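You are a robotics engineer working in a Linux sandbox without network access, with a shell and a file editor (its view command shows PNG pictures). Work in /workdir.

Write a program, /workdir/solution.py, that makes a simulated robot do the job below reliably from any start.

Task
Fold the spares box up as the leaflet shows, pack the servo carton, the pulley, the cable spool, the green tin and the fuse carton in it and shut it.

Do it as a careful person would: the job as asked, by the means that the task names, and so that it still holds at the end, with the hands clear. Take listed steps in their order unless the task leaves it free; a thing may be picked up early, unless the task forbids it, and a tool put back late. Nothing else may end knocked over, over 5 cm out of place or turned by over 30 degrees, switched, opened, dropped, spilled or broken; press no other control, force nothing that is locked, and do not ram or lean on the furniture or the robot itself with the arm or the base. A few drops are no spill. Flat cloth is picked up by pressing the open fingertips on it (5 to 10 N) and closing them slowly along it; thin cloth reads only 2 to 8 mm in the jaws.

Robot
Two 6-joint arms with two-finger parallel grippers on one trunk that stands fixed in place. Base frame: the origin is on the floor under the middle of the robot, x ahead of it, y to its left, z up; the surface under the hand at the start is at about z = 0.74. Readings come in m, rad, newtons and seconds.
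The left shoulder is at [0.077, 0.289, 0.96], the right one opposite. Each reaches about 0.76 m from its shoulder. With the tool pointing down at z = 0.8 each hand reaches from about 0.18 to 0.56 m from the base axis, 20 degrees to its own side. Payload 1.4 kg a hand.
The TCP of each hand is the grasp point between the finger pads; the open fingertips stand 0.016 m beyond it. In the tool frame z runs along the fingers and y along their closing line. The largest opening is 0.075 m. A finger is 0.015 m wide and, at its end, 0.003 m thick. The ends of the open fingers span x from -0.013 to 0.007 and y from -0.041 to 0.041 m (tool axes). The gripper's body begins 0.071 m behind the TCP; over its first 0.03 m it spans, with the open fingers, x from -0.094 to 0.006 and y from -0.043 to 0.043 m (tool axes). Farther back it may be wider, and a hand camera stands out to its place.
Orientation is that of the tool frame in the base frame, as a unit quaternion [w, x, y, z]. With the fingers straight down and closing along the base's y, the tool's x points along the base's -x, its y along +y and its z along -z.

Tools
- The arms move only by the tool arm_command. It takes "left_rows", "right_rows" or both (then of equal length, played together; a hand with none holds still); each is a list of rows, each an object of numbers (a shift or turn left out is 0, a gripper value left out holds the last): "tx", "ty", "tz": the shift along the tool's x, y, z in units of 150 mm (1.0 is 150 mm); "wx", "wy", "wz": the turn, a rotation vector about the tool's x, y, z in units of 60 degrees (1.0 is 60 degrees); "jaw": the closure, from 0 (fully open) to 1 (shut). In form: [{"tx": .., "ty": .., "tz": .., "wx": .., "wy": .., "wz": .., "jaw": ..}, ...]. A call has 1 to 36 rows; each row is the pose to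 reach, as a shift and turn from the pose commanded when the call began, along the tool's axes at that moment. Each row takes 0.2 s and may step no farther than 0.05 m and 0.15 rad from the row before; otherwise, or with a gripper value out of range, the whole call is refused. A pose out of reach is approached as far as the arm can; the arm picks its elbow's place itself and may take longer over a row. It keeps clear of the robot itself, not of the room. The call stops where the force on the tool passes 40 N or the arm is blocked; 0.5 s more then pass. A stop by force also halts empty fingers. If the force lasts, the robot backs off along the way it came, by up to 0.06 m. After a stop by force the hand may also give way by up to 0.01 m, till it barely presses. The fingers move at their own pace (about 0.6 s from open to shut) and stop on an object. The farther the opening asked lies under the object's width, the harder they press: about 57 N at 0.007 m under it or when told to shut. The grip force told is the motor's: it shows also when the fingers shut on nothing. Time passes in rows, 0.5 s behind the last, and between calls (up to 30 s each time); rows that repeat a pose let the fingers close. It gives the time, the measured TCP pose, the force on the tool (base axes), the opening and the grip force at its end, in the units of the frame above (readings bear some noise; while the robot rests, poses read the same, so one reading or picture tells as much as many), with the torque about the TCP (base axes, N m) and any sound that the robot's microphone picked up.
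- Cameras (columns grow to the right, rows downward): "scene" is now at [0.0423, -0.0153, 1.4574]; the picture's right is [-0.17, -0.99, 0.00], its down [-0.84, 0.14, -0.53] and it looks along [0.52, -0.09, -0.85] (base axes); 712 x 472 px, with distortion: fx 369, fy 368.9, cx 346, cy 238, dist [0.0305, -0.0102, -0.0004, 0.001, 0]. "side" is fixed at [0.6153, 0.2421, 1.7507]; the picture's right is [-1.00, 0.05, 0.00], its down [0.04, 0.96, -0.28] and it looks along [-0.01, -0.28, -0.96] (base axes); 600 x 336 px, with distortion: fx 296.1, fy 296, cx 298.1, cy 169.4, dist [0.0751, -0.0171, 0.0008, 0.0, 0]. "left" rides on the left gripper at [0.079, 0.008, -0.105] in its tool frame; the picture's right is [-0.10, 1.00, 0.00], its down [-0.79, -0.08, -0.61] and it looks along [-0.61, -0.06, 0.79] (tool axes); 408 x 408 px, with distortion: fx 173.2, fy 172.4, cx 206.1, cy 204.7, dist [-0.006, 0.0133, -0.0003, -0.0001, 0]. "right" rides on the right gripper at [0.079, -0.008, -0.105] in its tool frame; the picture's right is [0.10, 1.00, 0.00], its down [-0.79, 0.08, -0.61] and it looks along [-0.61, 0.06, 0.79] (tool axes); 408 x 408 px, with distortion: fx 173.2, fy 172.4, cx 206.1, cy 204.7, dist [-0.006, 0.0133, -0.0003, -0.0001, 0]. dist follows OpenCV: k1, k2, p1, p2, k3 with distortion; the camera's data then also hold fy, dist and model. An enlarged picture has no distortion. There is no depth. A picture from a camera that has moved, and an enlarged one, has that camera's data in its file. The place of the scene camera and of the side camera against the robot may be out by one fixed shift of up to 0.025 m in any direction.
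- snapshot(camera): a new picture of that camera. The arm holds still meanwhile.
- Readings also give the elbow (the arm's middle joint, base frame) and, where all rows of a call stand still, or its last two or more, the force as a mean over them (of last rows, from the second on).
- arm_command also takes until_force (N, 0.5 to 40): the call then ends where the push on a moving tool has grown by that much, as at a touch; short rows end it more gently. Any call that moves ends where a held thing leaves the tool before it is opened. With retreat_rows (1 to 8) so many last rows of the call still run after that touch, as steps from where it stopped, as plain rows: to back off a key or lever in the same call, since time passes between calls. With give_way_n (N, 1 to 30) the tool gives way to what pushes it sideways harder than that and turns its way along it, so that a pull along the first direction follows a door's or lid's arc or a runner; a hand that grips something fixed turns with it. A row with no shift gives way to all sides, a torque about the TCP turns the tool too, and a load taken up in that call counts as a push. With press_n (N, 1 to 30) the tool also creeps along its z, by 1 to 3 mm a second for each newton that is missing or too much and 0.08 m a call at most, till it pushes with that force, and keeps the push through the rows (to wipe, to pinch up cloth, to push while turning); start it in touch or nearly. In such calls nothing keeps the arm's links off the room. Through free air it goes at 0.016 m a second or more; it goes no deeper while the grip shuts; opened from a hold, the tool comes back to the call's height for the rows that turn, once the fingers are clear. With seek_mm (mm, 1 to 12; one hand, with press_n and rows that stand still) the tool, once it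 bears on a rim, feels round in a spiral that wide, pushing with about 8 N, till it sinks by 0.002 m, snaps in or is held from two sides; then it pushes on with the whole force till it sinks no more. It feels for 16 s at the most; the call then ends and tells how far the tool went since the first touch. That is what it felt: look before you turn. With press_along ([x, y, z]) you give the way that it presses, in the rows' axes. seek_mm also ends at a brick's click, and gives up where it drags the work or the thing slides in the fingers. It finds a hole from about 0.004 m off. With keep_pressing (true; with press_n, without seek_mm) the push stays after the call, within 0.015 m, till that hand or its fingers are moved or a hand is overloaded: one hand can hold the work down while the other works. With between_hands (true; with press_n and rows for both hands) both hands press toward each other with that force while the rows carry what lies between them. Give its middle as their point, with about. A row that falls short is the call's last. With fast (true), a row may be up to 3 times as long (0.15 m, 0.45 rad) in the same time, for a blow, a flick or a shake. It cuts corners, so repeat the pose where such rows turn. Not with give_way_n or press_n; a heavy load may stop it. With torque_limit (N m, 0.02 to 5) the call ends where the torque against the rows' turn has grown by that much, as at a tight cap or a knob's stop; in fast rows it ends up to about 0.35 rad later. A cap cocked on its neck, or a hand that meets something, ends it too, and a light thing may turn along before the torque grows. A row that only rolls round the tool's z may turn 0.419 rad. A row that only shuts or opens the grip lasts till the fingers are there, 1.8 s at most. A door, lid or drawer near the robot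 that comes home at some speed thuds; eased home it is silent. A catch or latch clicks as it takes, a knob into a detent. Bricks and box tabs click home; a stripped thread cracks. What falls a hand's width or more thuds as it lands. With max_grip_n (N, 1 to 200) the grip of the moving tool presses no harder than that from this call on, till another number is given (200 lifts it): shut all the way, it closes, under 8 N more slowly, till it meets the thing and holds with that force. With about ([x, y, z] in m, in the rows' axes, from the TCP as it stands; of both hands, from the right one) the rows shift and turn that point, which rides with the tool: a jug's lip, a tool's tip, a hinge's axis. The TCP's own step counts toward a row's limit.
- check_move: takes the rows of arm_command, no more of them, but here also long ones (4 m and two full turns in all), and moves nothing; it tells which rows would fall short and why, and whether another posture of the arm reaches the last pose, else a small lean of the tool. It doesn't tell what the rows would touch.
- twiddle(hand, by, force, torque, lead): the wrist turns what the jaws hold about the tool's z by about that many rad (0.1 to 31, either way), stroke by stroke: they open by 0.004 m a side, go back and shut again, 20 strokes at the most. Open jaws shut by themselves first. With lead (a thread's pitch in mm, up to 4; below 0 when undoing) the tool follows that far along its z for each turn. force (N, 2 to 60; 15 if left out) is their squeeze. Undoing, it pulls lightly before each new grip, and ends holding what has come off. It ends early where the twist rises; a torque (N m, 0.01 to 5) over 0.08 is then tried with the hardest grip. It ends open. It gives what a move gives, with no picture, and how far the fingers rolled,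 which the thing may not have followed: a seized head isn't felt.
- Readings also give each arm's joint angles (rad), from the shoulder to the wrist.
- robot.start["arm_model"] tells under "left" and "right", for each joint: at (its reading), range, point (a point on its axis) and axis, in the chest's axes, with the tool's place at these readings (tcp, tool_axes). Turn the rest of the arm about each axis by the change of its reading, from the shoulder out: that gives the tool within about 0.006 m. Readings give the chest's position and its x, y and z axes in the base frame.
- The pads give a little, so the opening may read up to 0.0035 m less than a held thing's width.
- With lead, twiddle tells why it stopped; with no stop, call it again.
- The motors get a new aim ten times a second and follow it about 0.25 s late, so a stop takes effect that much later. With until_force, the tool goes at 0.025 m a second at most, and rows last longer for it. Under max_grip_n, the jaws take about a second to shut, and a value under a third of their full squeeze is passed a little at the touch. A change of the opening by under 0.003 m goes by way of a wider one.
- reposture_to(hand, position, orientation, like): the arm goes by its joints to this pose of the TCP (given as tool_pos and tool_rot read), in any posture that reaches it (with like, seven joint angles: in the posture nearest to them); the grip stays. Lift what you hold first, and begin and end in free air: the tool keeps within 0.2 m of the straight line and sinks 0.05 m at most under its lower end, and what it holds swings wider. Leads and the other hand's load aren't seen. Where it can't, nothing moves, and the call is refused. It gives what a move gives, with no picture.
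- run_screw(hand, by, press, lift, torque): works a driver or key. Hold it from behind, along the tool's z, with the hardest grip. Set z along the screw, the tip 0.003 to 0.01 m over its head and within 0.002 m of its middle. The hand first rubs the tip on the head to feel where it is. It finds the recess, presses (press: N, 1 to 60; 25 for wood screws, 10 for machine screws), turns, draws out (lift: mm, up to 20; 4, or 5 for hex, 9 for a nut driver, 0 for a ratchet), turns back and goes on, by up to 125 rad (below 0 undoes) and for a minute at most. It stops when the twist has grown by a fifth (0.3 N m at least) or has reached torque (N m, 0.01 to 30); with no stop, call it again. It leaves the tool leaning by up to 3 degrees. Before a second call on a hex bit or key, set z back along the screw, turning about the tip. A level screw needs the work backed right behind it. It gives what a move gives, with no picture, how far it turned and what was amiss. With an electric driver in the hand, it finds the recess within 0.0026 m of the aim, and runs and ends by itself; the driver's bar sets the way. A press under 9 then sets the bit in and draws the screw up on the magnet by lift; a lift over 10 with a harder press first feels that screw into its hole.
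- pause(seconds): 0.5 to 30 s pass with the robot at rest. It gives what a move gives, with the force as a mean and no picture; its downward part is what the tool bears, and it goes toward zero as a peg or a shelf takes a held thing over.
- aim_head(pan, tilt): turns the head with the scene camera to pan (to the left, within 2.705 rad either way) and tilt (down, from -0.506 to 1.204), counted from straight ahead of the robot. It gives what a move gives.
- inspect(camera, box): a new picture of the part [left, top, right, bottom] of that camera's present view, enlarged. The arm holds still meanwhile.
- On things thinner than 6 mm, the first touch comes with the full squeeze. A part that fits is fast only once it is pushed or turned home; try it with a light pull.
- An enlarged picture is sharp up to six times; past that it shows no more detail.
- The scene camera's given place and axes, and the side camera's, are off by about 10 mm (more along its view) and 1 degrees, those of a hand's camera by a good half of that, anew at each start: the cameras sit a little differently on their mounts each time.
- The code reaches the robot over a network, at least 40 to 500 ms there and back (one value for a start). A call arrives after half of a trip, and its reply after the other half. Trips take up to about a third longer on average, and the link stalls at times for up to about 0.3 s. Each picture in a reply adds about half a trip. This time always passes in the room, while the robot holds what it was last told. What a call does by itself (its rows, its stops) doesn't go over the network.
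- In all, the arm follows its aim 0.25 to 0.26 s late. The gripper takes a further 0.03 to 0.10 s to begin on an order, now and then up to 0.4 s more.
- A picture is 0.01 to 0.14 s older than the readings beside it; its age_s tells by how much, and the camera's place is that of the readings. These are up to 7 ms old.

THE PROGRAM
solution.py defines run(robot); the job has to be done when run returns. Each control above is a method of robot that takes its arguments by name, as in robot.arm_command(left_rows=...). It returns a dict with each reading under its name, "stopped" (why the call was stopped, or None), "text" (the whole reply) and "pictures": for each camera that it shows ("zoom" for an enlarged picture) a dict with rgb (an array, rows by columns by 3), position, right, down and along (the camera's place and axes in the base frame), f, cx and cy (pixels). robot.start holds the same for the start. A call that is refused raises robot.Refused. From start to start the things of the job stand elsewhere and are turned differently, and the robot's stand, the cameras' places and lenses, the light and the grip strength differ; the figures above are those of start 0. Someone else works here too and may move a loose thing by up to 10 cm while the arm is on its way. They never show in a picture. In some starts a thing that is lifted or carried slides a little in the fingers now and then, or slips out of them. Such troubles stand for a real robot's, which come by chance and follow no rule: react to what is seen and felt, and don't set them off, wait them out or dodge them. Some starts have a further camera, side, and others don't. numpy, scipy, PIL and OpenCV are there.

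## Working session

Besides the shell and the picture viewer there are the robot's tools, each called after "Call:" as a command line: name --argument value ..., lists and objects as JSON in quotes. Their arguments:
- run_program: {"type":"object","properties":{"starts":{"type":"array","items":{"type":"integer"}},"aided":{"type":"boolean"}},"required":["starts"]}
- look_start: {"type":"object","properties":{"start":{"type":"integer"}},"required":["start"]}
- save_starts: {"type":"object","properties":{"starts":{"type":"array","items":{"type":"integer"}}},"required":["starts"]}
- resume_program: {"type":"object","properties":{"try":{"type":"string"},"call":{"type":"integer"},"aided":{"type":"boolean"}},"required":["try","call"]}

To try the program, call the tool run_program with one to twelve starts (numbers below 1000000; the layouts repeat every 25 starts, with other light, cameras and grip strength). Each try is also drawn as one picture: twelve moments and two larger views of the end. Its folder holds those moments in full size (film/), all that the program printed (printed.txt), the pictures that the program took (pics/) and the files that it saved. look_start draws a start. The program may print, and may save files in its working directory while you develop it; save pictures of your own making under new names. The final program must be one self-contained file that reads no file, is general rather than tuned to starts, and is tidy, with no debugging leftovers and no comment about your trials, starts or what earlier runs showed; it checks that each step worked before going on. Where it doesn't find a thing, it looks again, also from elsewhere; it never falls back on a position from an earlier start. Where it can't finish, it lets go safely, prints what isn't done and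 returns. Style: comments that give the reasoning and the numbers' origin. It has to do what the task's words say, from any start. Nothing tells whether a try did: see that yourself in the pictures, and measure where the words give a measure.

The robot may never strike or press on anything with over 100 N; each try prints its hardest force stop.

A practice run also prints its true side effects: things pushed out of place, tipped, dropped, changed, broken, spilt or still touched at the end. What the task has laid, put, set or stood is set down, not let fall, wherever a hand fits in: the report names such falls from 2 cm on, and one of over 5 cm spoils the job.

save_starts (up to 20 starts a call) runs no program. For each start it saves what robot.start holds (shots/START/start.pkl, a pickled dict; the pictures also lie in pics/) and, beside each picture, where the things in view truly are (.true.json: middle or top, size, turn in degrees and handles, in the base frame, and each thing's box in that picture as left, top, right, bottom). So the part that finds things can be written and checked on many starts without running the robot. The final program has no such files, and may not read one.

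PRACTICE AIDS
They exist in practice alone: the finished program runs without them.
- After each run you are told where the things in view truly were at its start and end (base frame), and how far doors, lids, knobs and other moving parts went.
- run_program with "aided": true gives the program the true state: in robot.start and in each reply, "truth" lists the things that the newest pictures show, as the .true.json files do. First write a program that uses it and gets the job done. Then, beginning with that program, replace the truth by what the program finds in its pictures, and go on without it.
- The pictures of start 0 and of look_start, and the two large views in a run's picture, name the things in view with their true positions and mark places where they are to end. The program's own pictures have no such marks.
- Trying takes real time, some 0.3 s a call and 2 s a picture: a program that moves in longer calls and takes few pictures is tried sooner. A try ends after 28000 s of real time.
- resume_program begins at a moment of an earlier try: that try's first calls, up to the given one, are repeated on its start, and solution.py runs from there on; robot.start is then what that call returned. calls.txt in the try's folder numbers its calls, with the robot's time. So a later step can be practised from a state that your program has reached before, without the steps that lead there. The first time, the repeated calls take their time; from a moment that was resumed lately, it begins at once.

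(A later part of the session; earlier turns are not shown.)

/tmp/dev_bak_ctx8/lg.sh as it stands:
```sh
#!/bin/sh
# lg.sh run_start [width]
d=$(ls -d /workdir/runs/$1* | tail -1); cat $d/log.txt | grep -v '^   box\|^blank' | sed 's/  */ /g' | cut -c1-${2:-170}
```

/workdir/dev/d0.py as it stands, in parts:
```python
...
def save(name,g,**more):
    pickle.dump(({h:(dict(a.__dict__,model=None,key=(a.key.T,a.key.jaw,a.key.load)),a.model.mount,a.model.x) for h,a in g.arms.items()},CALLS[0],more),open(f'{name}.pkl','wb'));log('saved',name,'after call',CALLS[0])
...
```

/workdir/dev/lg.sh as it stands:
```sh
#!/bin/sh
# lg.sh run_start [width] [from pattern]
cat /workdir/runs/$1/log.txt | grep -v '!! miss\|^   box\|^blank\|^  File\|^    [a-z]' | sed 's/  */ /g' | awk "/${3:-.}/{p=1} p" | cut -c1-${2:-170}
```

```bash
cd /workdir/dev; for s in 5 12 20; do echo $s; ./lg.sh 070_start$s 110 '^== front' | grep -B40 -m1 'saved front' | grep 'tab' | tail -8; done; ./lg.sh 070_start22 130 '^== fuse\|^== cable' | grep -B14 -A16 'slipped' | cut -c1-120
```

```text
5
244 down 90.5,97.6,51.1 tab -45.5 5.6 w32.3 (-62 9) F(2 4) g2 s 91 90 c 0 
245 closed 89.4,70.1,104.7 tab -65.9 2.6 w12.2 (-70 11) F(-0 -3) g15 s 88 89 c 0 
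246 SQUEEZE 0 89.5,70.1,105.7 tab -66.7 2.5 w12.8 (-70 6) F(0 2) g0 s 88 88 c 0 
247 SQUEEZE 20 89.9,70.6,109.6 tab -70.3 2.3 w8.4 (-72 6) F(0 3) g34 s 88 88 c 0 
252 PRESSED 89.9,70.7,109.5 tab -70.2 2.3 w0.1 (-78 53) F(-1 17) g1 s 88 88 c 0 
253 SQUEEZE 0 89.9,79.7,99.3 tab -69.0 1.2 w12.9 (-73 6) F(1 3) g0 s 89 89 c 0 
254 SQUEEZE 24 90.0,81.0,99.6 tab -70.3 1.1 w8.7 (-73 5) F(-1 4) g25 s 89 89 c 2 
258 left 89.4,80.2,98.7 tab -68.9 1.2 w30.1 (-73 76) F(-3 0) g0 s 89 89 c 2 
12
289 closed 90.6,73.4,4.4 tab -23.8 57.8 w10.5 (-68 53) F(-4 6) g0 s 88 87 c 0 
291 down 90.5,98.3,50.1 tab -45.3 5.7 w31.6 (-64 10) F(2 6) g2 s 90 91 c 0 
294 closed 89.6,75.8,103.0 tab -68.9 1.7 w10.1 (-72 13) F(-0 -2) g2 s 88 88 c 0 
295 SQUEEZE 0 89.5,77.8,101.1 tab -69.0 1.5 w13.2 (-73 8) F(-1 2) g0 s 88 88 c 0 
296 SQUEEZE 20 89.6,78.9,101.6 tab -70.2 1.4 w8.8 (-73 8) F(1 2) g23 s 89 89 c 0 
302 PRESSED 89.6,79.4,101.0 tab -70.1 1.3 w0.0 (-75 50) F(-1 22) g26 s 89 89 c 0 
303 SQUEEZE 0 89.7,87.5,91.5 tab -68.9 0.3 w13.0 (-73 8) F(1 3) g0 s 89 89 c 2 
307 left 89.3,87.8,91.3 tab -69.0 0.4 w30.1 (-73 79) F(-0 -0) g0 s 89 89 c 2 
20
274 closed 89.7,69.9,107.1 tab -67.7 2.4 w10.8 (-71 9) F(-2 -1) g5 s 88 88 c 0 
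275 SQUEEZE 0 89.7,70.0,107.0 tab -67.7 2.4 w13.0 (-73 5) F(0 2) g0 s 88 88 c 0 
276 SQUEEZE 20 90.0,70.5,109.7 tab -70.3 2.3 w8.5 (-74 5) F(-2 3) g38 s 88 88 c 0 
281 PRESSED 90.1,70.6,109.6 tab -70.2 2.2 w0.0 (-79 53) F(-2 16) g9 s 88 88 c 0 
282 SQUEEZE 0 90.5,76.1,102.8 tab -69.0 1.6 w12.5 (-72 5) F(0 4) g0 s 89 89 c 0 
283 SQUEEZE 24 90.4,78.0,102.4 tab -70.2 1.4 w9.1 (-73 5) F(0 4) g21 s 89 89 c 0 
284 SQUEEZE 0 90.5,79.4,99.6 tab -69.0 1.2 w13.2 (-74 5) F(1 3) g0 s 89 89 c 2 
288 left 89.5,79.4,99.5 tab -68.9 1.3 w30.1 (-74 73) F(1 -0) g0 s 89 89 c 2 
```

```bash
cd /workdir/dev; ./lg.sh 070_start22 125 | grep -B12 -A22 'slipped' | grep -v '^saved'; ./lg.sh 070_start0 125 | grep -B5 -A3 'does not look' | grep -v '^saved'
```

```text
place (360 -20 -180) (25 24 22 25 24 -inf) evals 5 cost 164
pull (0 0 0) (25 24 22 25 24)
 fit right 255 0.91
403 holds at(-111 0 22) lag(-1 -0 -0) w2.4 F(1 1 0) 
404 slid 5/5 at(0 -81 23) lag(4 -1 -1) w2.4 F(-1 -2 0) box (375 -21 742 -179 0) 
 fit right 149 0.82
== cable spool left 22 cost 0.7 [] t 1211
 spy cable spool (448 186 0) 0.98
413 at cable spool at(-82 -204 9) lag(1 0 -0) w75.2 F(0 -0 -1) 
414 gripped at(-80 -203 7) lag(-2 -0 1) w40.6 F(-1 -0 0) 
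415 lifted at(-78 -203 43) lag(-4 -0 8) w40.6 F(0 0 -1) 
FAILED the cable spool slipped out of the fingers 
 fit right 671 0.97 b32(1) f51(1) lw94(1) rw92(1) f0(0)
 fit right 672 0.98 b33(1) f53(1) lw95(1) rw93(1)
 tray (430 235 106)
 spy servo carton (354 160 110) 0.86
 spy pulley (329 254 0) 0.97
 spy cable spool (396 122 0) 0.97
 spy green tin (443 291 0) 0.96
 spy fuse carton (535 225 108) 0.98
place (360 -20 -180) (25 24 22 25 24 20) evals 6 cost 0
pull (0 0 0) (25 24 22 25 24)
 fit right 308 0.94
437 holds at(-112 1 25) lag(1 -1 -3) w2.1 F(0 0 1) 
438 slid 1/1 at(-112 0 25) lag(4 -0 -3) w2.1 F(-0 -1 2) 
 fit right 285 0.91
== cable spool left 15 cost 1.5 [] t 1322
 spy cable spool (398 121 0) 0.98
448 at cable spool at(-32 -143 7) lag(-0 0 0) w55.9 F(0 0 -0) 
449 gripped at(-31 -142 6) lag(-1 0 1) w44.4 F(-0 0 1) 
450 lifted at(-28 -143 41) lag(-4 1 9) w44.4 F(-1 -1 -1) 
 fit left 437 0.8 b36(0) rw93(1)
456 down at(64 -28 7) lag(1 -3 -3) w44.4 F(-0 0 1) 
458 at servo carton at(-259 -138 9) lag(1 0 1) w74.9 F(2 -1 -0) 
459 gripped at(-259 -138 9) lag(1 0 1) w41.6 F(0 0 0) 
460 lifted at(-255 -140 38) lag(-3 2 14) w41.6 F(-1 0 -1) 
 fit left 33 0.82
468 down at(-261 -137 10) lag(2 -0 -3) w41.6 F(-0 0 0) 
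FAILED the box does not look as it should 
 fit right 573 0.99 b35(1) lw92(1) f69(1) rw94(1) f1(1)
 fit right 574 0.99 rbe90(6) b35(1) lw92(1) f70(1) rw94(1)
 tray False
--
498 at servo carton at(-263 -138 9) lag(-1 0 1) w74.6 F(1 0 1) 
499 gripped at(-265 -138 9) lag(1 0 1) w41.6 F(1 -1 0) 
500 lifted at(-261 -140 39) lag(-3 2 12) w41.6 F(0 -1 -1) 
 fit left 51 0.98
509 down at(-265 -138 10) lag(1 0 -3) w41.6 F(-1 -0 0) 
FAILED the box does not look as it should 
 fit right 582 0.98 rbe92(5) lbe87(3) b35(1) lw92(1) f70(1) rw94(1) f1(0)
 fit right 585 0.99 rbe92(8) b35(1) lw92(1) f71(1) rw94(1)
 tray False
--
542 at servo carton at(-260 -136 9) lag(-0 0 1) w74.6 F(4 -1 2) 
543 gripped at(-262 -136 9) lag(2 1 1) w41.8 F(1 -1 0) 
544 lifted at(-234 -146 32) lag(-26 10 19) w41.8 F(1 -1 -1) 
 fit left 44 0.92 b38(2)
552 down at(-263 -135 12) lag(2 -1 -6) w41.8 F(0 0 3) 
FAILED the box does not look as it should 
 fit right 591 0.98 rbe90(4) b34(1) lw91(1) f70(1) rw93(1) f1(0)
 fit right 590 0.98 rbe90(6) b35(1) lw91(1) f71(1) rw94(1)
 tray False
```

```bash
cd /workdir/dev; grep -n "snapshot" /workdir/runs/070_start0/calls.txt | awk -F: '$1>455 && $1<555' | cut -c1-90 | head -20; ls /workdir/runs/070_start0/pics | grep -v json | awk -F_ '$1>455 && $1<620' | grep -v scene | tr '\n' ' ' | cut -c1-900; cat mm.py
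```

```text
462:462 1512.7 s snapshot
475:475 1542.2 s snapshot
477:477 1552.7 s snapshot
478:478 1554.6 s snapshot
481:481 1565.9 s snapshot
485:485 1598.0 s snapshot
492:492 1610.2 s snapshot
502:502 1640.8 s snapshot
517:517 1672.6 s snapshot
519:519 1683.9 s snapshot
520:520 1685.9 s snapshot
523:523 1697.4 s snapshot
527:527 1732.0 s snapshot
534:534 1744.1 s snapshot
547:547 1778.9 s snapshot
460_left.png 466_left.png 468_left.png 471_left.png 472_zoom.png 476_right.png 484_right.png 499_left.png 500_zoom.png 503_zoom.png 513_left.png 528_right.png 529_right.png 532_left.png 533_zoom.png 536_right.png 543_right.png 546_zoom.png 554_left.png 571_right.png 572_right.png 575_left.png 576_zoom.png 579_right.png 586_right.png 589_zoom.png 600_left.png 614_right.png 615_right.png 618_left.png 619_zoom.png 
# mm.py run cols width n1 n2 ... (picture numbers or a-b) -> dev/a.png
import sys,glob,os
from PIL import Image,ImageDraw
d=sorted(glob.glob('/workdir/runs/*'))[-1] if sys.argv[1]=='last' else glob.glob(f'/workdir/runs/{sys.argv[1]}*')[0]
cols,w=int(sys.argv[2]),int(sys.argv[3]);F=sorted(glob.glob(d+'/pics/*.png'),key=lambda f:int(os.path.basename(f).split('_')[0]))
sel=[]
for a in sys.argv[4:]:
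    if a[0]=='-': sel+=F[int(a):];continue
    lo,hi=(a.split('-')+[a])[:2] if '-' in a else (a,a)
    sel+=[f for f in F if int(lo)<=int(os.path.basename(f).split('_')[0])<=int(hi)]
if os.path.exists('/workdir/dev/a.png'): os.remove('/workdir/dev/a.png')
ims=[Image.open(f).convert('RGB') for f in sel];h=max(int(i.size[1]*w/i.size[0]) for i in ims)
M=Image.new('RGB',(cols*w,h*((len(ims)+cols-1)//cols)))
for k,(f,i) in enumerate(zip(sel,ims)):
    i=i.resize((w,int(i.size[1]*w/i.size[0])),Image.LANCZOS);ImageDraw.Draw(i).text((3,3),os.path.basename(f)[:-4],fill=(255,255,0));M.paste(i,(k%cols*w,k//cols*h))
M.save('/workdir/dev/a.png');print(len(sel))
```

```bash
cd /workdir/dev; python3 mm.py 070_start0 3 360 513 554 600; for s in 0 3 5 7 12 13 20 22; do ./lg.sh 070_start$s | grep -A1 ' lifted at' | grep 'fit' | awk '{printf "%s/%s ", $3, $4}'; echo; done
```

```text
3
33/0.82 51/0.98 44/0.92 109/0.96 686/1.0 356/0.99 325/0.94 600/0.88 
460/0.93 935/0.95 792/0.99 439/0.96 668/0.98 
338/0.9 475/0.85 288/0.96 442/0.91 361/0.78 
207/0.84 488/0.91 428/0.99 480/0.98 450/1.0 
609/0.94 749/0.99 370/0.91 260/0.98 382/0.89 
722/0.98 331/0.97 679/0.98 396/0.94 572/0.88 
496/0.86 390/0.9 306/0.82 639/0.82 635/0.96 
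437/0.8 538/0.97 699/0.99 529/0.94 640/0.92 
```

View /workdir/dev/a.png

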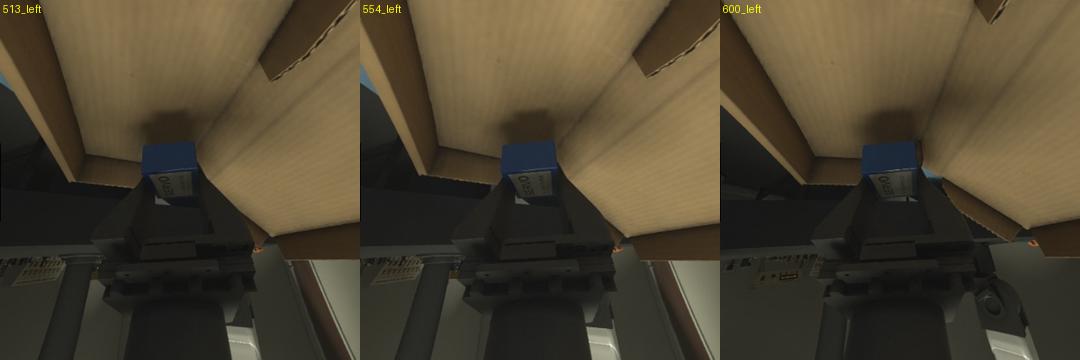

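```bash
cd /workdir/dev; for s in 0 3 12 20 22 5 7 13; do echo "--- $s"; grep -v '^   box\|^saved' /workdir/runs/070_start$s/log.txt | awk '/^== back/{p=1} /^== floor/{p=0} p' | grep '^==\|tipped\|FAILED\| left at\|holds\|slid\|miss.*True' | grep -v VARIANT | awk '/miss/{if(!m)printf "M ";m=1;next}{m=0;print}' | sed 's/  */ /g; s/ at([^)]*)//; s/ lag([^)]*)//; s/ F([^)]*)//; s/box ([-0-9]* [-0-9]* [-0-9]* [-0-9]* \([0-9]*\))/T\1/; s/ cost.*//; s/^[0-9]* //; s/FAILED the/XX/' | tr '\n' '|' | cut -c1-1300; echo; done
```

```text
--- 0
== back right 21|tipped 42 w2.0 bw=21 iw=96 wt=83 T21 |tipped 84 w2.1 bw=62 T62 |tipped 44 w2.1 bw=28 T20 |left w30.1 T0 |XX back wall would not stay bent |== back right 22|tipped 42 w2.1 bw=38 T38 |tipped 84 w2.1 bw=81 T81 |tipped 44 w2.1 bw=45 T40 |left w30.2 bw=38 T38 |== left wing left 19|M == flap right 18|== right wing left 16|M 429 holds w2.5 T0 |slid 17/17 w2.5 T0 |== draw left 10 (-182 105 0)|M == servo carton left 16|XX box does not look as it should |holds w2.3 |slid 1/1 w2.3 T0 |== servo carton left 16|XX box does not look as it should |holds w2.2 |slid 1/1 w2.2 |== servo carton left 14|M XX box does not look as it should |holds w2.3 |slid 1/1 w2.3 |== servo carton left 12|== cable spool left 13|== fuse carton left 18|== green tin left 15|== pulley left 21|M == draw left 10 (180 -105 0)|M == draw left 13 (15 -10 0)|M == lid right 19|left box(-2 -3 -1 0) b87.4 l95.2 hinge(76 46) f84.4 at(-67 40) tip(-69 5) r-65 gap-122.4 |

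--- 3
== back right 23|tipped 42 w2.3 bw=21 T21 |tipped 84 w2.3 bw=56 T56 |tipped 44 w2.3 bw=25 T14 |left w30.3 T0 |XX back wall would not stay bent |== back right 22|tipped 42 w2.5 bw=31 iw=94 wt=85 T29 |tipped 84 w2.5 bw=59 T59 |tipped 44 w2.5 bw=27 T16 |left w30.1 T0 |XX back wall would not stay bent |== back right 18|tipped 38 w2.1 bw=37 T37 |tipped 76 w2.1 bw=75 T75 |tipped 40 w2.1 bw=40 T40 |left w30.3 bw=35 T35 |holds w2.0 |slid 17/17 w2.0 T34 |M XX tray has fallen back T0|holds w2.0 |slid 13/15 w2.0 T0 |holds w2.1 rs=90 |slid 2/2 w2.1 T0 |== back right 19|tipped 38 w2.1 bw=38 T38 |tipped 76 w2.1 bw=76 T76 |tipped 40 w2.1 bw=41 T41 |left w29.9 bw=35 T35 |== left wing right 22|== flap right 20|M == right wing right 17|M 

--- 12
== back right 16|tipped 38 w2.1 rs=90 rfe=90 bw=32 iw=91 wt=88 fw=89 l=5 T37 |tipped 76 w2.1 bw=75 l=0 T75 |tipped 40 w2.1 bw=40 T40 |left w30.2 bw=34 lfe=90 T35 |holds w2.1 |slid 8/11 w2.1 T35 |holds w1.9 T0 |slid 3/3 w1.9 T0 |XX tray has fallen back |holds w2.2 |slid 5/5 w2.2 T0 |== back right 19|tipped 42 w2.4 T26 |left w30.2 T0 |XX back wall would not stay bent |== back right 21|tipped 42 w2.1 bw=32 T21 |left w30.0 T0 |XX back wall would not stay bent |== back right 18|tipped 38 w2.3 bw=38 T37 |tipped 76 w2.3 bw=77 T77 |tipped 40 w2.3 bw=41 T40 |left w30.3 bw=36 T36 |== flap right 20|holds w1.8 T0 |slid 5/5 w1.8 T0 |XX tray has fallen back |holds w2.2 |slid 7/7 w2.2 T0 |== back right 19|tipped 42 w2.1 bw=42 T42 |tipped 84 w2.1 bw=84 T84 |tipped 44 w2.1 bw=46 T45 |left w30.0 bw=40 T40 |== right wing right 17|M 524 holds w2.3 |slid 17/17 w2.3 T37 |== left wing right 21|

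--- 20
== back right 22|tipped 42 w2.3 bw=37 l=4 T41 |tipped 84 w2.3 bw=83 l=0 T83 |tipped 44 w2.3 bw=45 T45 |left w30.3 bw=40 T40 |== flap right 23|holds w2.2 T36 |slid 11/11 w2.2 T37 |== right wing right 22|XX tray has fallen back |== left wing right 21|== right wing right 21|

--- 22
== back right 16|tipped 42 w2.2 ls=90 lfe=90 bw=39 iw=97 wt=82 fw=89 T41 |tipped 84 w2.2 bw=83 T83 |tipped 44 w2.2 bw=44 T44 |left w30.1 bw=40 rfe=90 T39 |== flap right 24|XX tray has fallen back |== flap right 21|== left wing right 18|holds w1.9 |slid 5/5 w1.9 T36 |== right wing right 20|XX tray has fallen back rlw=13|== right wing right 18|

--- 5
== back right 19|tipped 38 w2.2 bw=33 T37 |tipped 76 w2.2 bw=75 T75 |tipped 40 w2.2 bw=40 T40 |left w29.8 bw=35 T35 |== right wing right 21|== flap right 20|M 359 holds w2.3 |slid 19/19 w2.3 T30 |== left wing right 20|

--- 7
== back right 22|tipped 42 w2.1 bw=35 l=6 T41 |tipped 84 w2.1 bw=84 l=0 T84 |tipped 44 w2.1 bw=45 T45 |left w30.2 bw=40 T40 |== right wing right 22|== flap right 21|holds w1.9 |slid 15/15 w1.9 T36 |M == left wing right 20|M 

--- 13
== back right 23|tipped 42 w2.2 bw=38 l=3 T41 |tipped 84 w2.2 bw=84 l=0 T84 |tipped 44 w2.2 ls=91 bw=44 T44 |left w30.0 bw=40 T40 |== right wing right 20|M == flap right 19|M 449 holds w2.2 T35 |slid 15/15 w2.2 T36 |== left wing right 19|
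```

```bash
cd /workdir/dev; for f in /workdir/runs/070_*/log.txt /workdir/runs/067_*/log.txt; do grep -v '^   box\|^saved\|miss' $f | awk -v n=$(basename $(dirname $f)) '/^== back/{p=1} /^== floor|^== lid|^pull/{p=0} p&&/holds/{h=$0;getline; if ($0 ~ /slid/) print n, h, "=>", $(NF), "prev", pf} p&&/fit/{pf=$0}' | sed 's/  */ /g; s/ lag([^)]*)//; s/box ([-0-9]* [-0-9]* [-0-9]* [-0-9]* \([0-9]*\))/T\1/' | grep 'f[234][0-9](' | cut -c1-140; done; echo;  for f in /workdir/runs/070_*/log.txt /workdir/runs/067_*/log.txt; do grep 'tipped 42\|tipped 38' $f | sed 's/  */ /g; s/box ([-0-9]* [-0-9]* [-0-9]* [-0-9]* \([0-9]*\))/T\1/; s/ [a-z]*=[-0-9]*//g' | cut -d' ' -f3- | tr '\n' '|'; echo; done
```

```text
070_start12 325 holds at(112 50 44) w2.1 F(-0 -0 0) => 35) prev fit right 614 0.99 lbe90(2) f35(0)
070_start12 334 holds at(112 49 46) w1.9 F(-1 -0 1) T0 => 0) prev fit right 413 0.95 lbe88(4) f36(2)
070_start12 442 holds at(111 49 45) w1.8 F(-0 -0 1) T0 => 0) prev fit right 311 0.95 lbe88(4) f35(2)
070_start12 524 holds at(112 29 64) w2.3 F(-0 0 -0) => 37) prev fit right 608 0.98 lbe87(4) f38(0) rw102(2)
070_start13 449 holds at(113 51 45) w2.2 F(0 -0 0) T35 => 36) prev fit right 643 0.96 lbe89(2) f37(0) f51(2)
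070_start20 346 holds at(-112 53 47) w2.2 F(-0 -0 -0) T36 => 37) prev fit right 120 0.67 f33(3)
070_start22 334 holds at(-112 51 47) w1.9 F(-1 -0 2) => 36) prev fit right 223 0.88 f39(2)
070_start3 424 holds at(-111 56 49) w2.0 F(1 -0 -0) => 34) prev fit right 275 0.85 f40(2)
070_start5 359 holds at(-111 23 60) w2.3 F(0 0 1) => 30) prev fit right 668 0.91 rbe80(3) f33(0) rw96(1) f62(3)
070_start7 379 holds at(112 51 47) w1.9 F(1 0 0) => 36) prev fit right 687 0.93 lbe88(2) f37(0) f53(2)
067_start0 349 holds at(-111 50 45) w1.9 F(-0 0 0) T0 => 0) prev fit right 304 0.92 rbe87(2) f34(1)
067_start1 384 holds at(-113 53 47) w2.4 F(1 0 0) => 37) prev fit right 264 0.83 f43(2)
067_start16 268 holds at(111 32 68) w2.3 F(0 -0 -0) T39 => 40) prev fit left 686 0.93 f40(0)
067_start20 341 holds at(-111 49 43) w2.0 F(1 -0 -0) T0 => 0) prev fit right 339 0.98 rbe85(2) f28(1)
067_start4 288 holds at(-113 23 60) w2.3 F(-1 -0 1) rfe=90 T33 => 33) prev fit right 217 0.91 f29(2)
067_start5 349 holds at(-112 25 62) w2.1 F(-0 0 1) => 32) prev fit right 146 0.77 f32(3)
067_start8 347 holds at(-112 55 47) w2.1 F(-0 1 0) => 37) prev fit right 216 0.83 f47(2)

42 at(-107 52 42) lag(-5 4 6) w2.0 F(-1 -3 9) T21 |42 at(-105 62 52) lag(-7 -7 -5) w2.1 F(-1 1 18) T38 |
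38 at(112 53 49) lag(-0 -1 -2) w2.1 F(-1 0 3) T37 |42 at(110 63 46) lag(2 -7 2) w2.4 F(1 -0 16) T26 |42 at(107 61 43) lag(4 -5 5) w2.1 F(-1 -0 14) T21 |38 at(110 52 46) lag(1 1 0) w2.3 F(-1 0 4) T37 |42 at(113 32 66) lag(-2 1 2) w2.1 F(1 -1 1) T42 |
42 at(-112 56 48) lag(1 0 0) w2.2 F(1 -1 3) T41 |
42 at(-112 56 48) lag(1 0 -0) w2.3 F(3 -0 4) T41 |
42 at(-112 56 49) lag(0 -0 -1) w2.2 F(-1 -1 4) T41 |
42 at(-107 55 43) lag(-5 1 5) w2.3 F(-1 -1 12) T21 |42 at(-106 60 48) lag(-5 -4 -0) w2.5 F(-1 0 16) T29 |38 at(-110 51 48) lag(-2 2 -2) w2.1 F(0 -1 3) T37 |38 at(111 53 45) lag(1 -0 2) w2.1 F(-1 0 2) T38 |
38 at(-113 30 65) lag(1 -1 -0) w2.2 F(2 -2 1) T37 |
42 at(-111 54 49) lag(-1 2 -1) w2.1 F(0 -1 4) T41 |

42 at(108 53 34) lag(4 3 14) w2.1 F(-0 -1 9) T20 |38 at(-113 52 49) lag(1 1 -3) w1.9 F(0 -2 3) T37 |42 at(-105 67 53) lag(-6 -11 -5) w2.2 F(-1 1 16) T38 |
42 at(-112 55 48) lag(1 0 -0) w2.0 F(-1 -0 3) T41 |


42 at(111 55 48) lag(0 0 0) w2.2 F(0 -1 3) T41 |
38 at(-111 52 47) lag(-0 1 -1) w2.1 F(-0 -0 3) T37 |42 at(-111 57 48) lag(-0 -1 -0) w2.3 F(-1 0 3) T41 |
38 at(-110 53 45) lag(-1 -0 1) w2.0 F(-0 -2 4) T37 |
38 at(-112 29 65) lag(1 0 0) w2.0 F(1 -1 3) T37 |
42 at(-111 54 49) lag(-1 1 -1) w2.2 F(1 -2 3) T42 |
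```

```bash
cd /workdir/dev; grep -n "def tipped" -A8 p2_box.py; grep -n "^NOSE\|^HAND_BALLS" -B3 -A8 p*.py | cut -c1-190; cat base.py | head -40
```

```text
51:def tipped(deg):
52-    """The floor's pose when it is tipped up about the back wall's crease."""
53-    return about([0, HALF_D, CARD / 2], rot(EX, -deg))
54-
55-
56-def panel_poses(angles):
57-    """Where each panel lies in the box frame when the creases stand at these angles (0 is flat).
58-
59-    The angle 'floor' tips the floor up while the back wall stays as it is.
p5_plan.py-6-FINGER_BALLS = np.array([[-10, 6, -38, 14], [-5, 14, -70, 14], [-32, 12, -62, 17], [-58, 14, -72, 16], [-84, 14, -76, 16]], float)
p5_plan.py-7-BODY_BALLS = np.array([[-16, 24, -92, 24], [-16, -24, -92, 24], [-76, 24, -92, 24], [-76, -24, -92, 24], [-46, 0, -132, 32],
p5_plan.py-8-                       [-46, 0, -182, 36], [15, 0, -135, 9], [50, 0, -135, 9], [85, 0, -132, 20]], float)
p5_plan.py:9:HAND_BALLS = np.concatenate([FINGER_BALLS, FINGER_BALLS * [1, -1, 1, 1], BODY_BALLS])
p5_plan.py-10-OPENS = np.repeat([0.5, -0.5, 0.0], [5, 5, 9])
p5_plan.py-11-RADII = np.r_[HAND_BALLS[:, 3], 36, 36, [46] * 5]
p5_plan.py-12-# The shut fingers' two outer faces over their first 40 mm.
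p5_plan.py:13:NOSE = np.array([[5 - part * (10 + 0.85 * d), s * (3 + 0.3 * d), -d] for d in np.arange(0, 41, 2.0)
p5_plan.py-14-                 for part in (0, 0.33, 0.67, 1) for s in (1, -1)])
p5_plan.py-15-# Room (mm) that is all a move could wish for, and the least that it may have.
p5_plan.py-16-AMPLE, TIGHT = 25.0, 6.0
p5_plan.py-17-
p5_plan.py-18-
p5_plan.py-19-def hand_balls(T, jaw):
p5_plan.py-20-    return apply_each(T, HAND_BALLS[:, :3] + np.asarray(jaw)[..., None, None] * OPENS[:, None] * EY)
p5_plan.py-21-
for f in('p1_geom','p2_box','p3_rig','p4_room','p5_plan','p4_cal','p6_fold','p6_lid','p6_things','p7_job+p8_pack','d0','e3'):exec(compile(''.join(open('/workdir/dev/'+n+'.py').read() for n in f.split('+')),f,'exec'))
import json,time,sys
def log(*a): print(*a)
def things(s,cam='scene'): return {t['name']:t for t in json.load(open(f'/workdir/shots/{s}/pics/000_{cam}.true.json'))['things']}
def start(s): return pickle.load(open(f'/workdir/shots/{s}/start.pkl','rb'))
def survey(s):
    d=sorted(glob.glob(f'/workdir/runs/05[23]_start{s}/cal.pkl'))
    if not d: return None
    A,_,m=pickle.load(open(d[-1],'rb'))
    g=Rig.__new__(Rig);g.arms={}
    for h,(dd,mo,x) in A.items():
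        a=g.arms[h]=Arm.__new__(Arm);a.__dict__.update(dd);a.model=ArmModel(h,mo);a.model.x=x;k=dd['key'];a.key=Key(k[0],k[1],k[2][:3],k[2][3:]);a.load=None
    ps=[]
    for p in m['pics']: q=Picture.__new__(Picture);q.__dict__.update(p);ps.append(q)
    m['pics']=ps;m['dir']=os.path.dirname(d[-1])
    return g,m
def room_of(s,m):
    f=f'/tmp/room{s}.pkl'
    if not os.path.exists(f): pickle.dump({k:v for k,v in Room(m['pics'],m['cam'],m['B']).__dict__.items() if k not in('field','blocks')},open(f,'wb'))
    return load_room(pickle.load(open(f,'rb')))
def draw(room,B=None,angles={}):
    h=room.height;im=np.zeros(h.shape+(3,),'u1');im[room.support>0]=(200,120,60);im[np.min([b.distance(at_height(CELLS)) for b in room.blocks]+[h*0+9],axis=0)<0]=(0,200,0);im[h>=60]=(0,0,160);im[h>=150]=(0,0,255);im[h>=999]=(255,255,255)
    if B is not None: im[shadow(pose([0,0,1e6]),B,angles)>0]=(80,160,220)
    im[CELLS[...,0]<165]//=2
    return np.ascontiguousarray(im[::-1,::-1])
def sheet(ims,cols,name='a.png'):
    while len(ims)%cols: ims.append(ims[0]*0)
    cv2.imwrite('/workdir/dev/'+name,np.vstack([np.hstack(ims[i:i+cols]) for i in range(0,len(ims),cols)]))
def state(run,s,name):
    class R: start={};Refused=Exception
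    j,g=job(R,run,s,name);return j,g
```

```bash
cd /workdir/dev; ./lg.sh 070_start7 125 | grep -B5 -A9 "missed the tray" | grep -v '^saved'; echo;  ./lg.sh 070_start3 125 '^saved floor' | grep '^==\|^pull\|^place\|FAIL\|rim\|drawn\|tray' | cut -c1-110; echo; grep -v '^   box' /workdir/runs/070_start3/log.txt | awk '/^== right side/{p=1} /FAILED/{p=0;exit} p' | grep -v 'fit\|miss.*False' | sed 's/  */ /g; s/box.*//' | cut -c1-90 | tail -22
```

```text
 spy green tin (356 -178 0) 0.73
 spy fuse carton (422 -169 131) 1.0
 tray (545 95 136)
== draw right 10 (130 -55 0)
576 rim at(-20 -245 15) lag(-1 0 -9) w0.0 F(1 1 4) 
FAILED the fingers missed the tray's rim 
 fit right 708 0.98 rbe85(4) b34(1) rw94(1) f55(1) lw95(1) f0(0)
 fit right 711 0.98 rbe83(4) b34(1) rw94(1) f55(1) lw95(1)
count 260
 spy servo carton (314 -221 177) 0.41
 spy pulley (382 -213 0) 0.95
 spy cable spool (287 -160 0) 0.98
 spy green tin (356 -177 0) 0.63
 spy fuse carton (422 -168 131) 0.98
count 200

 tray (640 45 45)
place (320 -180 -180) (12 24 16 25 15 23) evals 7 cost 641
pull (-174 47 0) (12 24 16 25 15)
== draw right 15 (-174 47 0)
606 rim at(-181 -214 4) lag(-3 -2 1) w5.3 F(0 0 4) 
608 drawn at(-11 -266 6) lag(1 1 -1) w5.2 F(-1 1 7) 
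 tray False
place (360 -180 -180) (22 25 16 25 -inf 21) evals 8 cost 47
FAILED no hand can get at the fuse carton 
 tray False
place (320 -140 -180) (13 22 11 22 8 20) evals 7 cost 94
pull (0 0 0) (13 22 11 22 8)
place (320 -140 -180) (13 20 9 21 12 20) evals 14 cost 94
pull (0 60 0) (13 20 9 21 12)
place (320 -220 -180) (23 25 16 25 -inf 19) evals 5 cost 66
pull (-42 -42 0) (23 25 16 25 -inf)
place (360 -260 -180) (25 25 23 25 -inf 17) evals 30 cost 94
pull (-104 -60 0) (25 25 23 25 -inf)
place (360 -300 -180) (25 25 23 25 21 15) evals 18 cost 141
pull (-60 -104 0) (25 25 23 25 21)
== draw right 25 (-60 -104 0)
653 rim at(-57 -293 6) lag(-1 -1 -1) w3.7 F(-0 0 2) 
656 drawn at(1 -192 6) lag(2 3 -1) w3.7 F(1 -3 2) 
 tray (415 -10 45)
== fuse carton right 20 cost 3.5 [] t 2154
== green tin right 19 cost 6.3 [] t 2202
== cable spool right 14 cost 3.9 [] t 2238
== servo carton right 24 cost 0.7 [] t 2280
FAILED the fingers met something beside the servo carton 
 tray (415 -10 45)
== servo carton right 23 cost 0.7 [] t 2333
FAILED the fingers met something beside the servo carton 
 tray (420 -10 45)
== servo carton right 24 cost 0.7 [] t 2395
== pulley right 25 cost 0.0 [] t 2445
 tray (415 -10 45)
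== draw right 17 (225 55 0)
802 rim at(41 -235 6) lag(0 0 -1) w5.2 F(-0 -0 4) 
804 drawn at(-182 -288 4) lag(-2 -2 1) w5.2 F(1 -1 4) 
 tray (640 60 45)
saved tray after call 809
== lid right 15 cost 6.2 [(np.float64(3.4), 0)] t 2537

 rest 21 
 !! miss 154 right 29 (1 0 25) True
 !! miss 155 right 48 (-6 -3 15) True
155 stroke 57 at(107 9 13) lag(2 -9 7) w38.4 F(7 -2 15) 
 !! miss 156 right 49 (3 1 -1) True
 !! miss 157 right 21 (-0 1 -0) True
 rest 18 
 !! miss 159 right 26 (0 -1 2) True
 !! miss 160 right 37 (0 0 26) True
161 stroke 58 at(104 11 13) lag(7 -11 7) w40.0 F(1 2 21) 
 !! miss 162 right 15 (1 1 1) True
 rest 17 
167 stroke 59 at(119 1 16) lag(-7 -1 4) w43.8 F(2 1 18) rs=61 
 rest 32 rs=34 
173 stroke 49 at(106 1 13) lag(-4 -1 5) w34.0 F(-1 -0 18) rs=98 
175 held at(101 0 10) lag(-9 -0 3) w22.2 F(1 0 19) rs=116 
 !! miss 176 right 24 (2 0 2) True
 !! miss 177 right 18 (2 -0 0) True
 rest 61 rs=61 
 !! miss 180 right 19 (1 0 19) True
181 over 145 at(84 0 11) lag(-7 -0 1) w32.0 F(1 1 20) rs=125 
 !! miss 182 right 21 (2 0 6) True
```

```bash
cd /workdir/dev; grep -n "def find_tray" -A32 p4_room.py; grep -n "^TRAY" p*.py; grep -c "tray False" /workdir/runs/070_*/log.txt | tr '\n' ' '; sed -n '609,622p' /workdir/runs/070_start3/calls.txt | cut -c1-50 | tr '\n' '|'; ls /workdir/runs/070_start3/pics | grep -v json | awk -F_ '$1>660 && $1<705' | tr '\n' ' '
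```

```text
92:def find_tray(picture, camera, near):
93-    """The tray's pose within 130 mm and 40 degrees of where it was, as what isn't blue there; or None."""
94-    tint = picture.tint()
95-    if (tint < -0.12).sum() < 300:
96-        return None
97-    evidence = from_above(picture, camera, np.clip(1.5 - 2.5 * tint / np.median(tint[tint < -0.12]), -1, 1), z=TABLE_Z + TRAY_RIM / 2)
98-    return match_tray(evidence, np.round(near[:2, 3] / CELL) * CELL, yaw_of(near) + np.arange(-40, 41, 2), 130)
99-
100-
101-class Prism:
102-    """An upright block whose outline is a rectangle with round corners."""
103-
104-    def __init__(self, T, size, top, corner=0.0):
105-        self.back, self.half, self.top, self.corner = inverse(T), np.divide(size, 2) - corner, top, corner
106-
107-    def within(self, frame):
108-        prism = copy.copy(self)
109-        prism.back = self.back @ inverse(frame)
110-        return prism
111-
112-    def distance(self, points):
113-        p = apply(self.back, points)
114-        x, y, above = np.abs(p[..., 0]) - self.half[0], np.abs(p[..., 1]) - self.half[1], p[..., 2] - self.top
115-        beside = np.hypot(np.maximum(x, 0), np.maximum(y, 0)) + np.minimum(np.maximum(x, y), 0) - self.corner
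116-        return np.hypot(np.maximum(beside, 0), np.maximum(above, 0)) + np.minimum(np.maximum(beside, above), 0)
117-
118-
119-def loaded_tray(T):
120-    return Prism(T, TRAY, 30.0, 10.0)
121-
122-
123-class Room:
124-    """What stands around the work, from scene pictures of the flat blank with the arms in different places.
p4_room.py:7:TRAY, TRAY_FLOOR, TRAY_RIM = np.array([220.0, 300.0]), 4.0, 12.0
/workdir/runs/070_start0/log.txt:4 /workdir/runs/070_start12/log.txt:0 /workdir/runs/070_start13/log.txt:0 /workdir/runs/070_start20/log.txt:0 /workdir/runs/070_start22/log.txt:0 /workdir/runs/070_start3/log.txt:2 /workdir/runs/070_start5/log.txt:0 /workdir/runs/070_start7/log.txt:0 /workdir/runs/070_start9/log.txt:0 609 1972.3 s arm_command|610 1975.0 s arm_command|611 1981.2 s arm_command|612 1986.5 s arm_command|613 1986.8 s snapshot|614 1988.2 s inspect|615 2008.9 s arm_command|616 2013.3 s arm_command|617 2013.7 s snapshot|618 2016.4 s arm_command|619 2018.9 s arm_command|620 2020.2 s arm_command|621 2022.4 s arm_command|622 2023.7 s arm_command|670_left.png 671_zoom.png 675_right.png 682_right.png 687_scene.png 689_right.png 690_right.png 693_left.png 694_zoom.png 697_right.png 704_right.png 
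```

```bash
cd /workdir/dev; sed -n 60,90p p4_room.py; sed -n '462,486p' /workdir/runs/070_start0/calls.txt | grep -n 'snap\|insp' | tr '\n' '|'; python3 - <<'EOF'
from PIL import Image
ims=[Image.open(f'/workdir/runs/{p}').convert('RGB').resize((340,340)) for p in('070_start3/pics/670_left.png','070_start3/pics/693_left.png','070_start0/pics/532_left.png')]
M=Image.new('RGB',(1020,340));[M.paste(i,(340*k,0)) for k,i in enumerate(ims)];M.save('a.png')
EOF
```

```text
        scores = np.fft.irfft2(np.fft.rfft2(evidence) * np.conj(np.fft.rfft2(kernel)))
        scores = np.roll(scores, np.round((middle - MAP_CORNER) / CELL).astype(int), (0, 1))
        scores[np.linalg.norm(CELLS - middle, axis=-1) > reach] = -1
        if best is None or scores.max() > best[2]:
            best = k, CELLS.reshape(-1, 2)[scores.argmax()] - np.round(middle / CELL) * CELL, float(scores.max())
    return best


def level_play(camera, mm, deg):
    """The covariance of a camera's pose in the box frame when the box may have slid and turned so far."""
    slide = jacobian(lambda v: gap(camera, pose([*v[:2], 0], rot(UP, v[2])) @ camera), np.zeros(3), [0.01] * 3)[1]
    return slide @ np.diag([mm ** 2, mm ** 2, deg ** 2]) @ slide.T


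def search_box(picture, camera, angles, near=None):
    """The box's rough pose in a picture: anywhere, or within 160 mm and 45 degrees of where it was."""
    warmth = picture.warmth()
    if warmth is None:
        return None
    warmth = from_above(picture, camera, warmth)
    evidence = np.clip(1 - 2 * np.abs(warmth - 1), 0, 1) - np.clip(-1.5 * warmth, 0, 1)
    middle, yaws = (np.array([450.0, 0]), np.arange(-180, 180, 4)) if near is None else (near[:2, 3], yaw_of(near) + np.arange(-45, 46, 3))
    k, shift, score = best_match(evidence, [shadow(camera, on_table(*middle, yaw), angles) for yaw in yaws], middle, 450 if near is None else 160)
    return on_table(*(middle + shift), yaws[k]) if score > 0.3 else None


def match_tray(evidence, middle, yaws, reach):
    shapes = [(np.abs((CELLS - middle) @ rot(UP, yaw)[:2, :2]) < TRAY / 2).all(-1) for yaw in yaws]
    k, shift, score = best_match(evidence, shapes, middle, reach)
    return on_table(*(middle + shift), yaws[k]) if score > 0.6 else None

1:462 1512.7 s snapshot|14:475 1542.2 s snapshot|16:477 1552.7 s snapshot|17:478 1554.6 s snapshot|20:481 1565.9 s snapshot|21:482 1567.1 s inspect|24:485 1598.0 s snapshot|
```

View /workdir/dev/a.png

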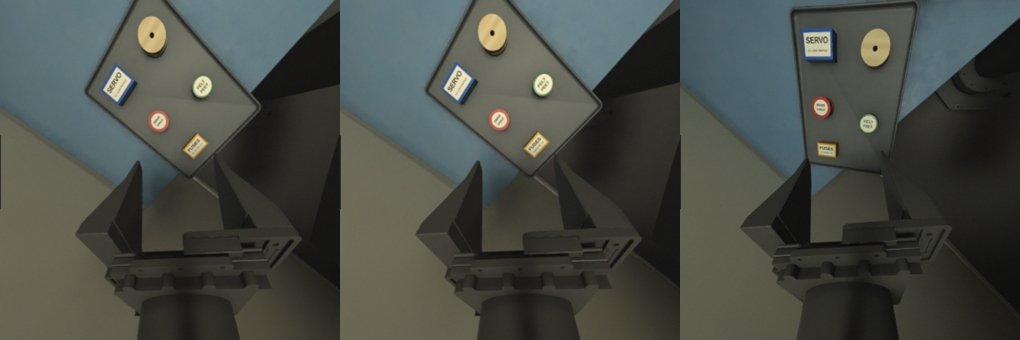

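```bash
cd /workdir/dev; sed -n 1,59p p4_room.py; sed -n 123,200p p4_room.py
```

```text
# ---------------------------------------------------------------- the room
# Maps of the table top have 5 mm cells, with x down the rows and y along the columns.

CELL, MAP_CORNER = 5.0, np.array([-100.0, -800.0])
CELLS = MAP_CORNER + CELL * np.stack(np.mgrid[:240, :320], -1)
TRAY, TRAY_FLOOR, TRAY_RIM = np.array([220.0, 300.0]), 4.0, 12.0
# The robot's shoulder plate, its trunk and the arms' feet, as lowest and highest corners. They are as
# large as check_move takes them to be.
BODY = np.array([[[-100.0, -440, 785], [168, 440, 895]], [[-100, -120, 0], [110, 120, 1500]],
                 [[-100, 235, 850], [130, 350, 1030]], [[-100, -350, 850], [130, -235, 1030]]])


def from_body(points):
    return np.min([np.linalg.norm(points - np.clip(points, low, high), axis=-1) for low, high in BODY], axis=0)


def at_height(xy, z=TABLE_Z):
    return np.concatenate([xy, np.full(np.shape(xy)[:-1] + (1,), z)], -1)


def on_map(values, points):
    return sample(values, ((points[..., :2] - MAP_CORNER) / CELL)[..., ::-1])


def from_above(picture, camera, image, xy=CELLS, z=TABLE_Z):
    """An image of this picture's size, redrawn for places on a level plane; 0 where they are out of view."""
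    X = apply(inverse(camera), at_height(xy, z))
    uv = np.where(X[..., 2:] > 1, picture.pixels(X), -9).astype('f4')
    return cv2.remap(image, uv[..., 0], uv[..., 1], cv2.INTER_LINEAR)


def onto_plane(picture, camera, flat, z=TABLE_Z):
    """Where the rays through flat pixels meet a level plane; rays that miss it end far away."""
    rays = np.c_[(flat - picture.centre) / picture.f, np.ones(len(flat))] @ camera[:3, :3].T
    return camera[:3, 3] + rays * ((z - camera[2, 3]) / np.minimum(rays[:, 2:], -1e-3))


def shadow(camera, box, angles):
    """The map of what the box covers as seen from a camera."""
    mask, poses = np.zeros(CELLS.shape[:2], np.uint8), panel_poses(angles)
    for name, panel in PANELS.items():
        rays = apply(box @ poses[name], mid_plane(panel[3])) - camera[:3, 3]
        xy = camera[:2, 3] + rays[:, :2] * (TABLE_Z - camera[2, 3]) / rays[:, 2:]
        cv2.fillPoly(mask, [np.round((xy - MAP_CORNER)[:, ::-1] / CELL * 8).astype(np.int32)], 1, shift=3)
    return mask


def grown(mask, mm):
    return distance_transform_edt(mask == 0) * CELL <= mm


def best_match(evidence, shapes, middle, reach):
    """Slides each shape (a map around 'middle') over the evidence, which is to be high inside it and low
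    in a 15 mm rim. Returns the best shape's number, its shift and its score (1 is perfect)."""
    best = None
    for k, shape in enumerate(shapes):
        rim = grown(shape, 15) & (shape == 0)
        kernel = shape / shape.sum() * 0.6 - rim / rim.sum() * 0.4
class Room:
    """What stands around the work, from scene pictures of the flat blank with the arms in different places.

    Whatever isn't blue table or box in any of them is an obstacle. The tray with its load is low. Other
    things are taken to rise steeply from their outline, as the leaning leaflet does, and beyond the
    table's far left edges there may be a wall.
    """

    def __init__(self, pictures, camera, box, doubt=0.0):
        free = shadow(camera, box, {}) > 0
        near_box = grown(free, 10)
        for picture in pictures:
            warmth = picture.warmth()
            if warmth is not None:
                free |= from_above(picture, camera, warmth) < -0.5
        blue = free & ~near_box
        labels = cv2.connectedComponents(cv2.morphologyEx((free | near_box).astype('u1'), cv2.MORPH_OPEN, np.ones((3, 3))))[1]
        free = labels == np.bincount(labels[near_box]).argmax()
        free = cv2.morphologyEx(free.astype('u1'), cv2.MORPH_CLOSE, np.ones((3, 3))) > 0
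        hull = cv2.convexHull(np.argwhere(free & blue)[:, ::-1].astype(np.int32))
        table = cv2.fillConvexPoly(np.zeros(free.shape, 'u1'), hull, 1) > 0
        self.support = (distance_transform_edt(table) - distance_transform_edt(~table)) * CELL
        beyond = np.any([on_map(self.support, CELLS * part) > 10 for part in np.arange(0.2, 1, 0.02)], axis=0) & ~table
        blocked = ~free & (table | beyond) & (CELLS[..., 0] > 215)

        self.tray = match_tray((blocked & table) - 1.0 * free, np.array([500.0, 0]), np.arange(0, 180, 3), 700)
        self.blocks, self.reserved = [] if self.tray is None else [loaded_tray(self.tray)], []
        for block in self.blocks:
            blocked &= block.distance(at_height(CELLS)) > 28
        blocked = grown(blocked, doubt)
        self.height = np.where(blocked, 60 + 2.5 * CELL * distance_transform_edt(blocked), -1.0)
        self.height[grown(beyond & (CELLS[..., 1] > 0), doubt)] = 1000
        self.raise_field()

    def raise_field(self):
        free = np.arange(0, 600, 10.0) > self.height[..., None]
        depth = CELL * distance_transform_edt(self.height > 0)[..., None]
        self.field = np.where(free, distance_transform_edt(free, (CELL, CELL, 10.0)) - CELL / 2, CELL / 2 - depth).astype('f4')

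    def having(self, blocks=None, reserved=None):
        """The same room with other blocks for the tray, or with other space that the box has to keep out of."""
        room = copy.copy(self)
        room.blocks = self.blocks if blocks is None else blocks
        room.reserved = self.reserved if reserved is None else reserved
        return room

    def distance(self, points):
        """How far points are from the things on the table and from the robot's own body."""
        index = (points - [*MAP_CORNER, TABLE_Z]) / [CELL, CELL, 10.0]
        gaps = map_coordinates(self.field, np.moveaxis(index, -1, 0), order=1, mode='nearest')
        return np.min([gaps, from_body(points) - 8, *(block.distance(points) for block in self.blocks)], axis=0)

    def margin(self, balls):
        """The room that an arm has; the balls stand about 8 mm proud of the parts that they cover."""
        return (np.minimum(balls[..., 2] - TABLE_Z, self.distance(balls)) + 8 - RADII).min(-1)
```

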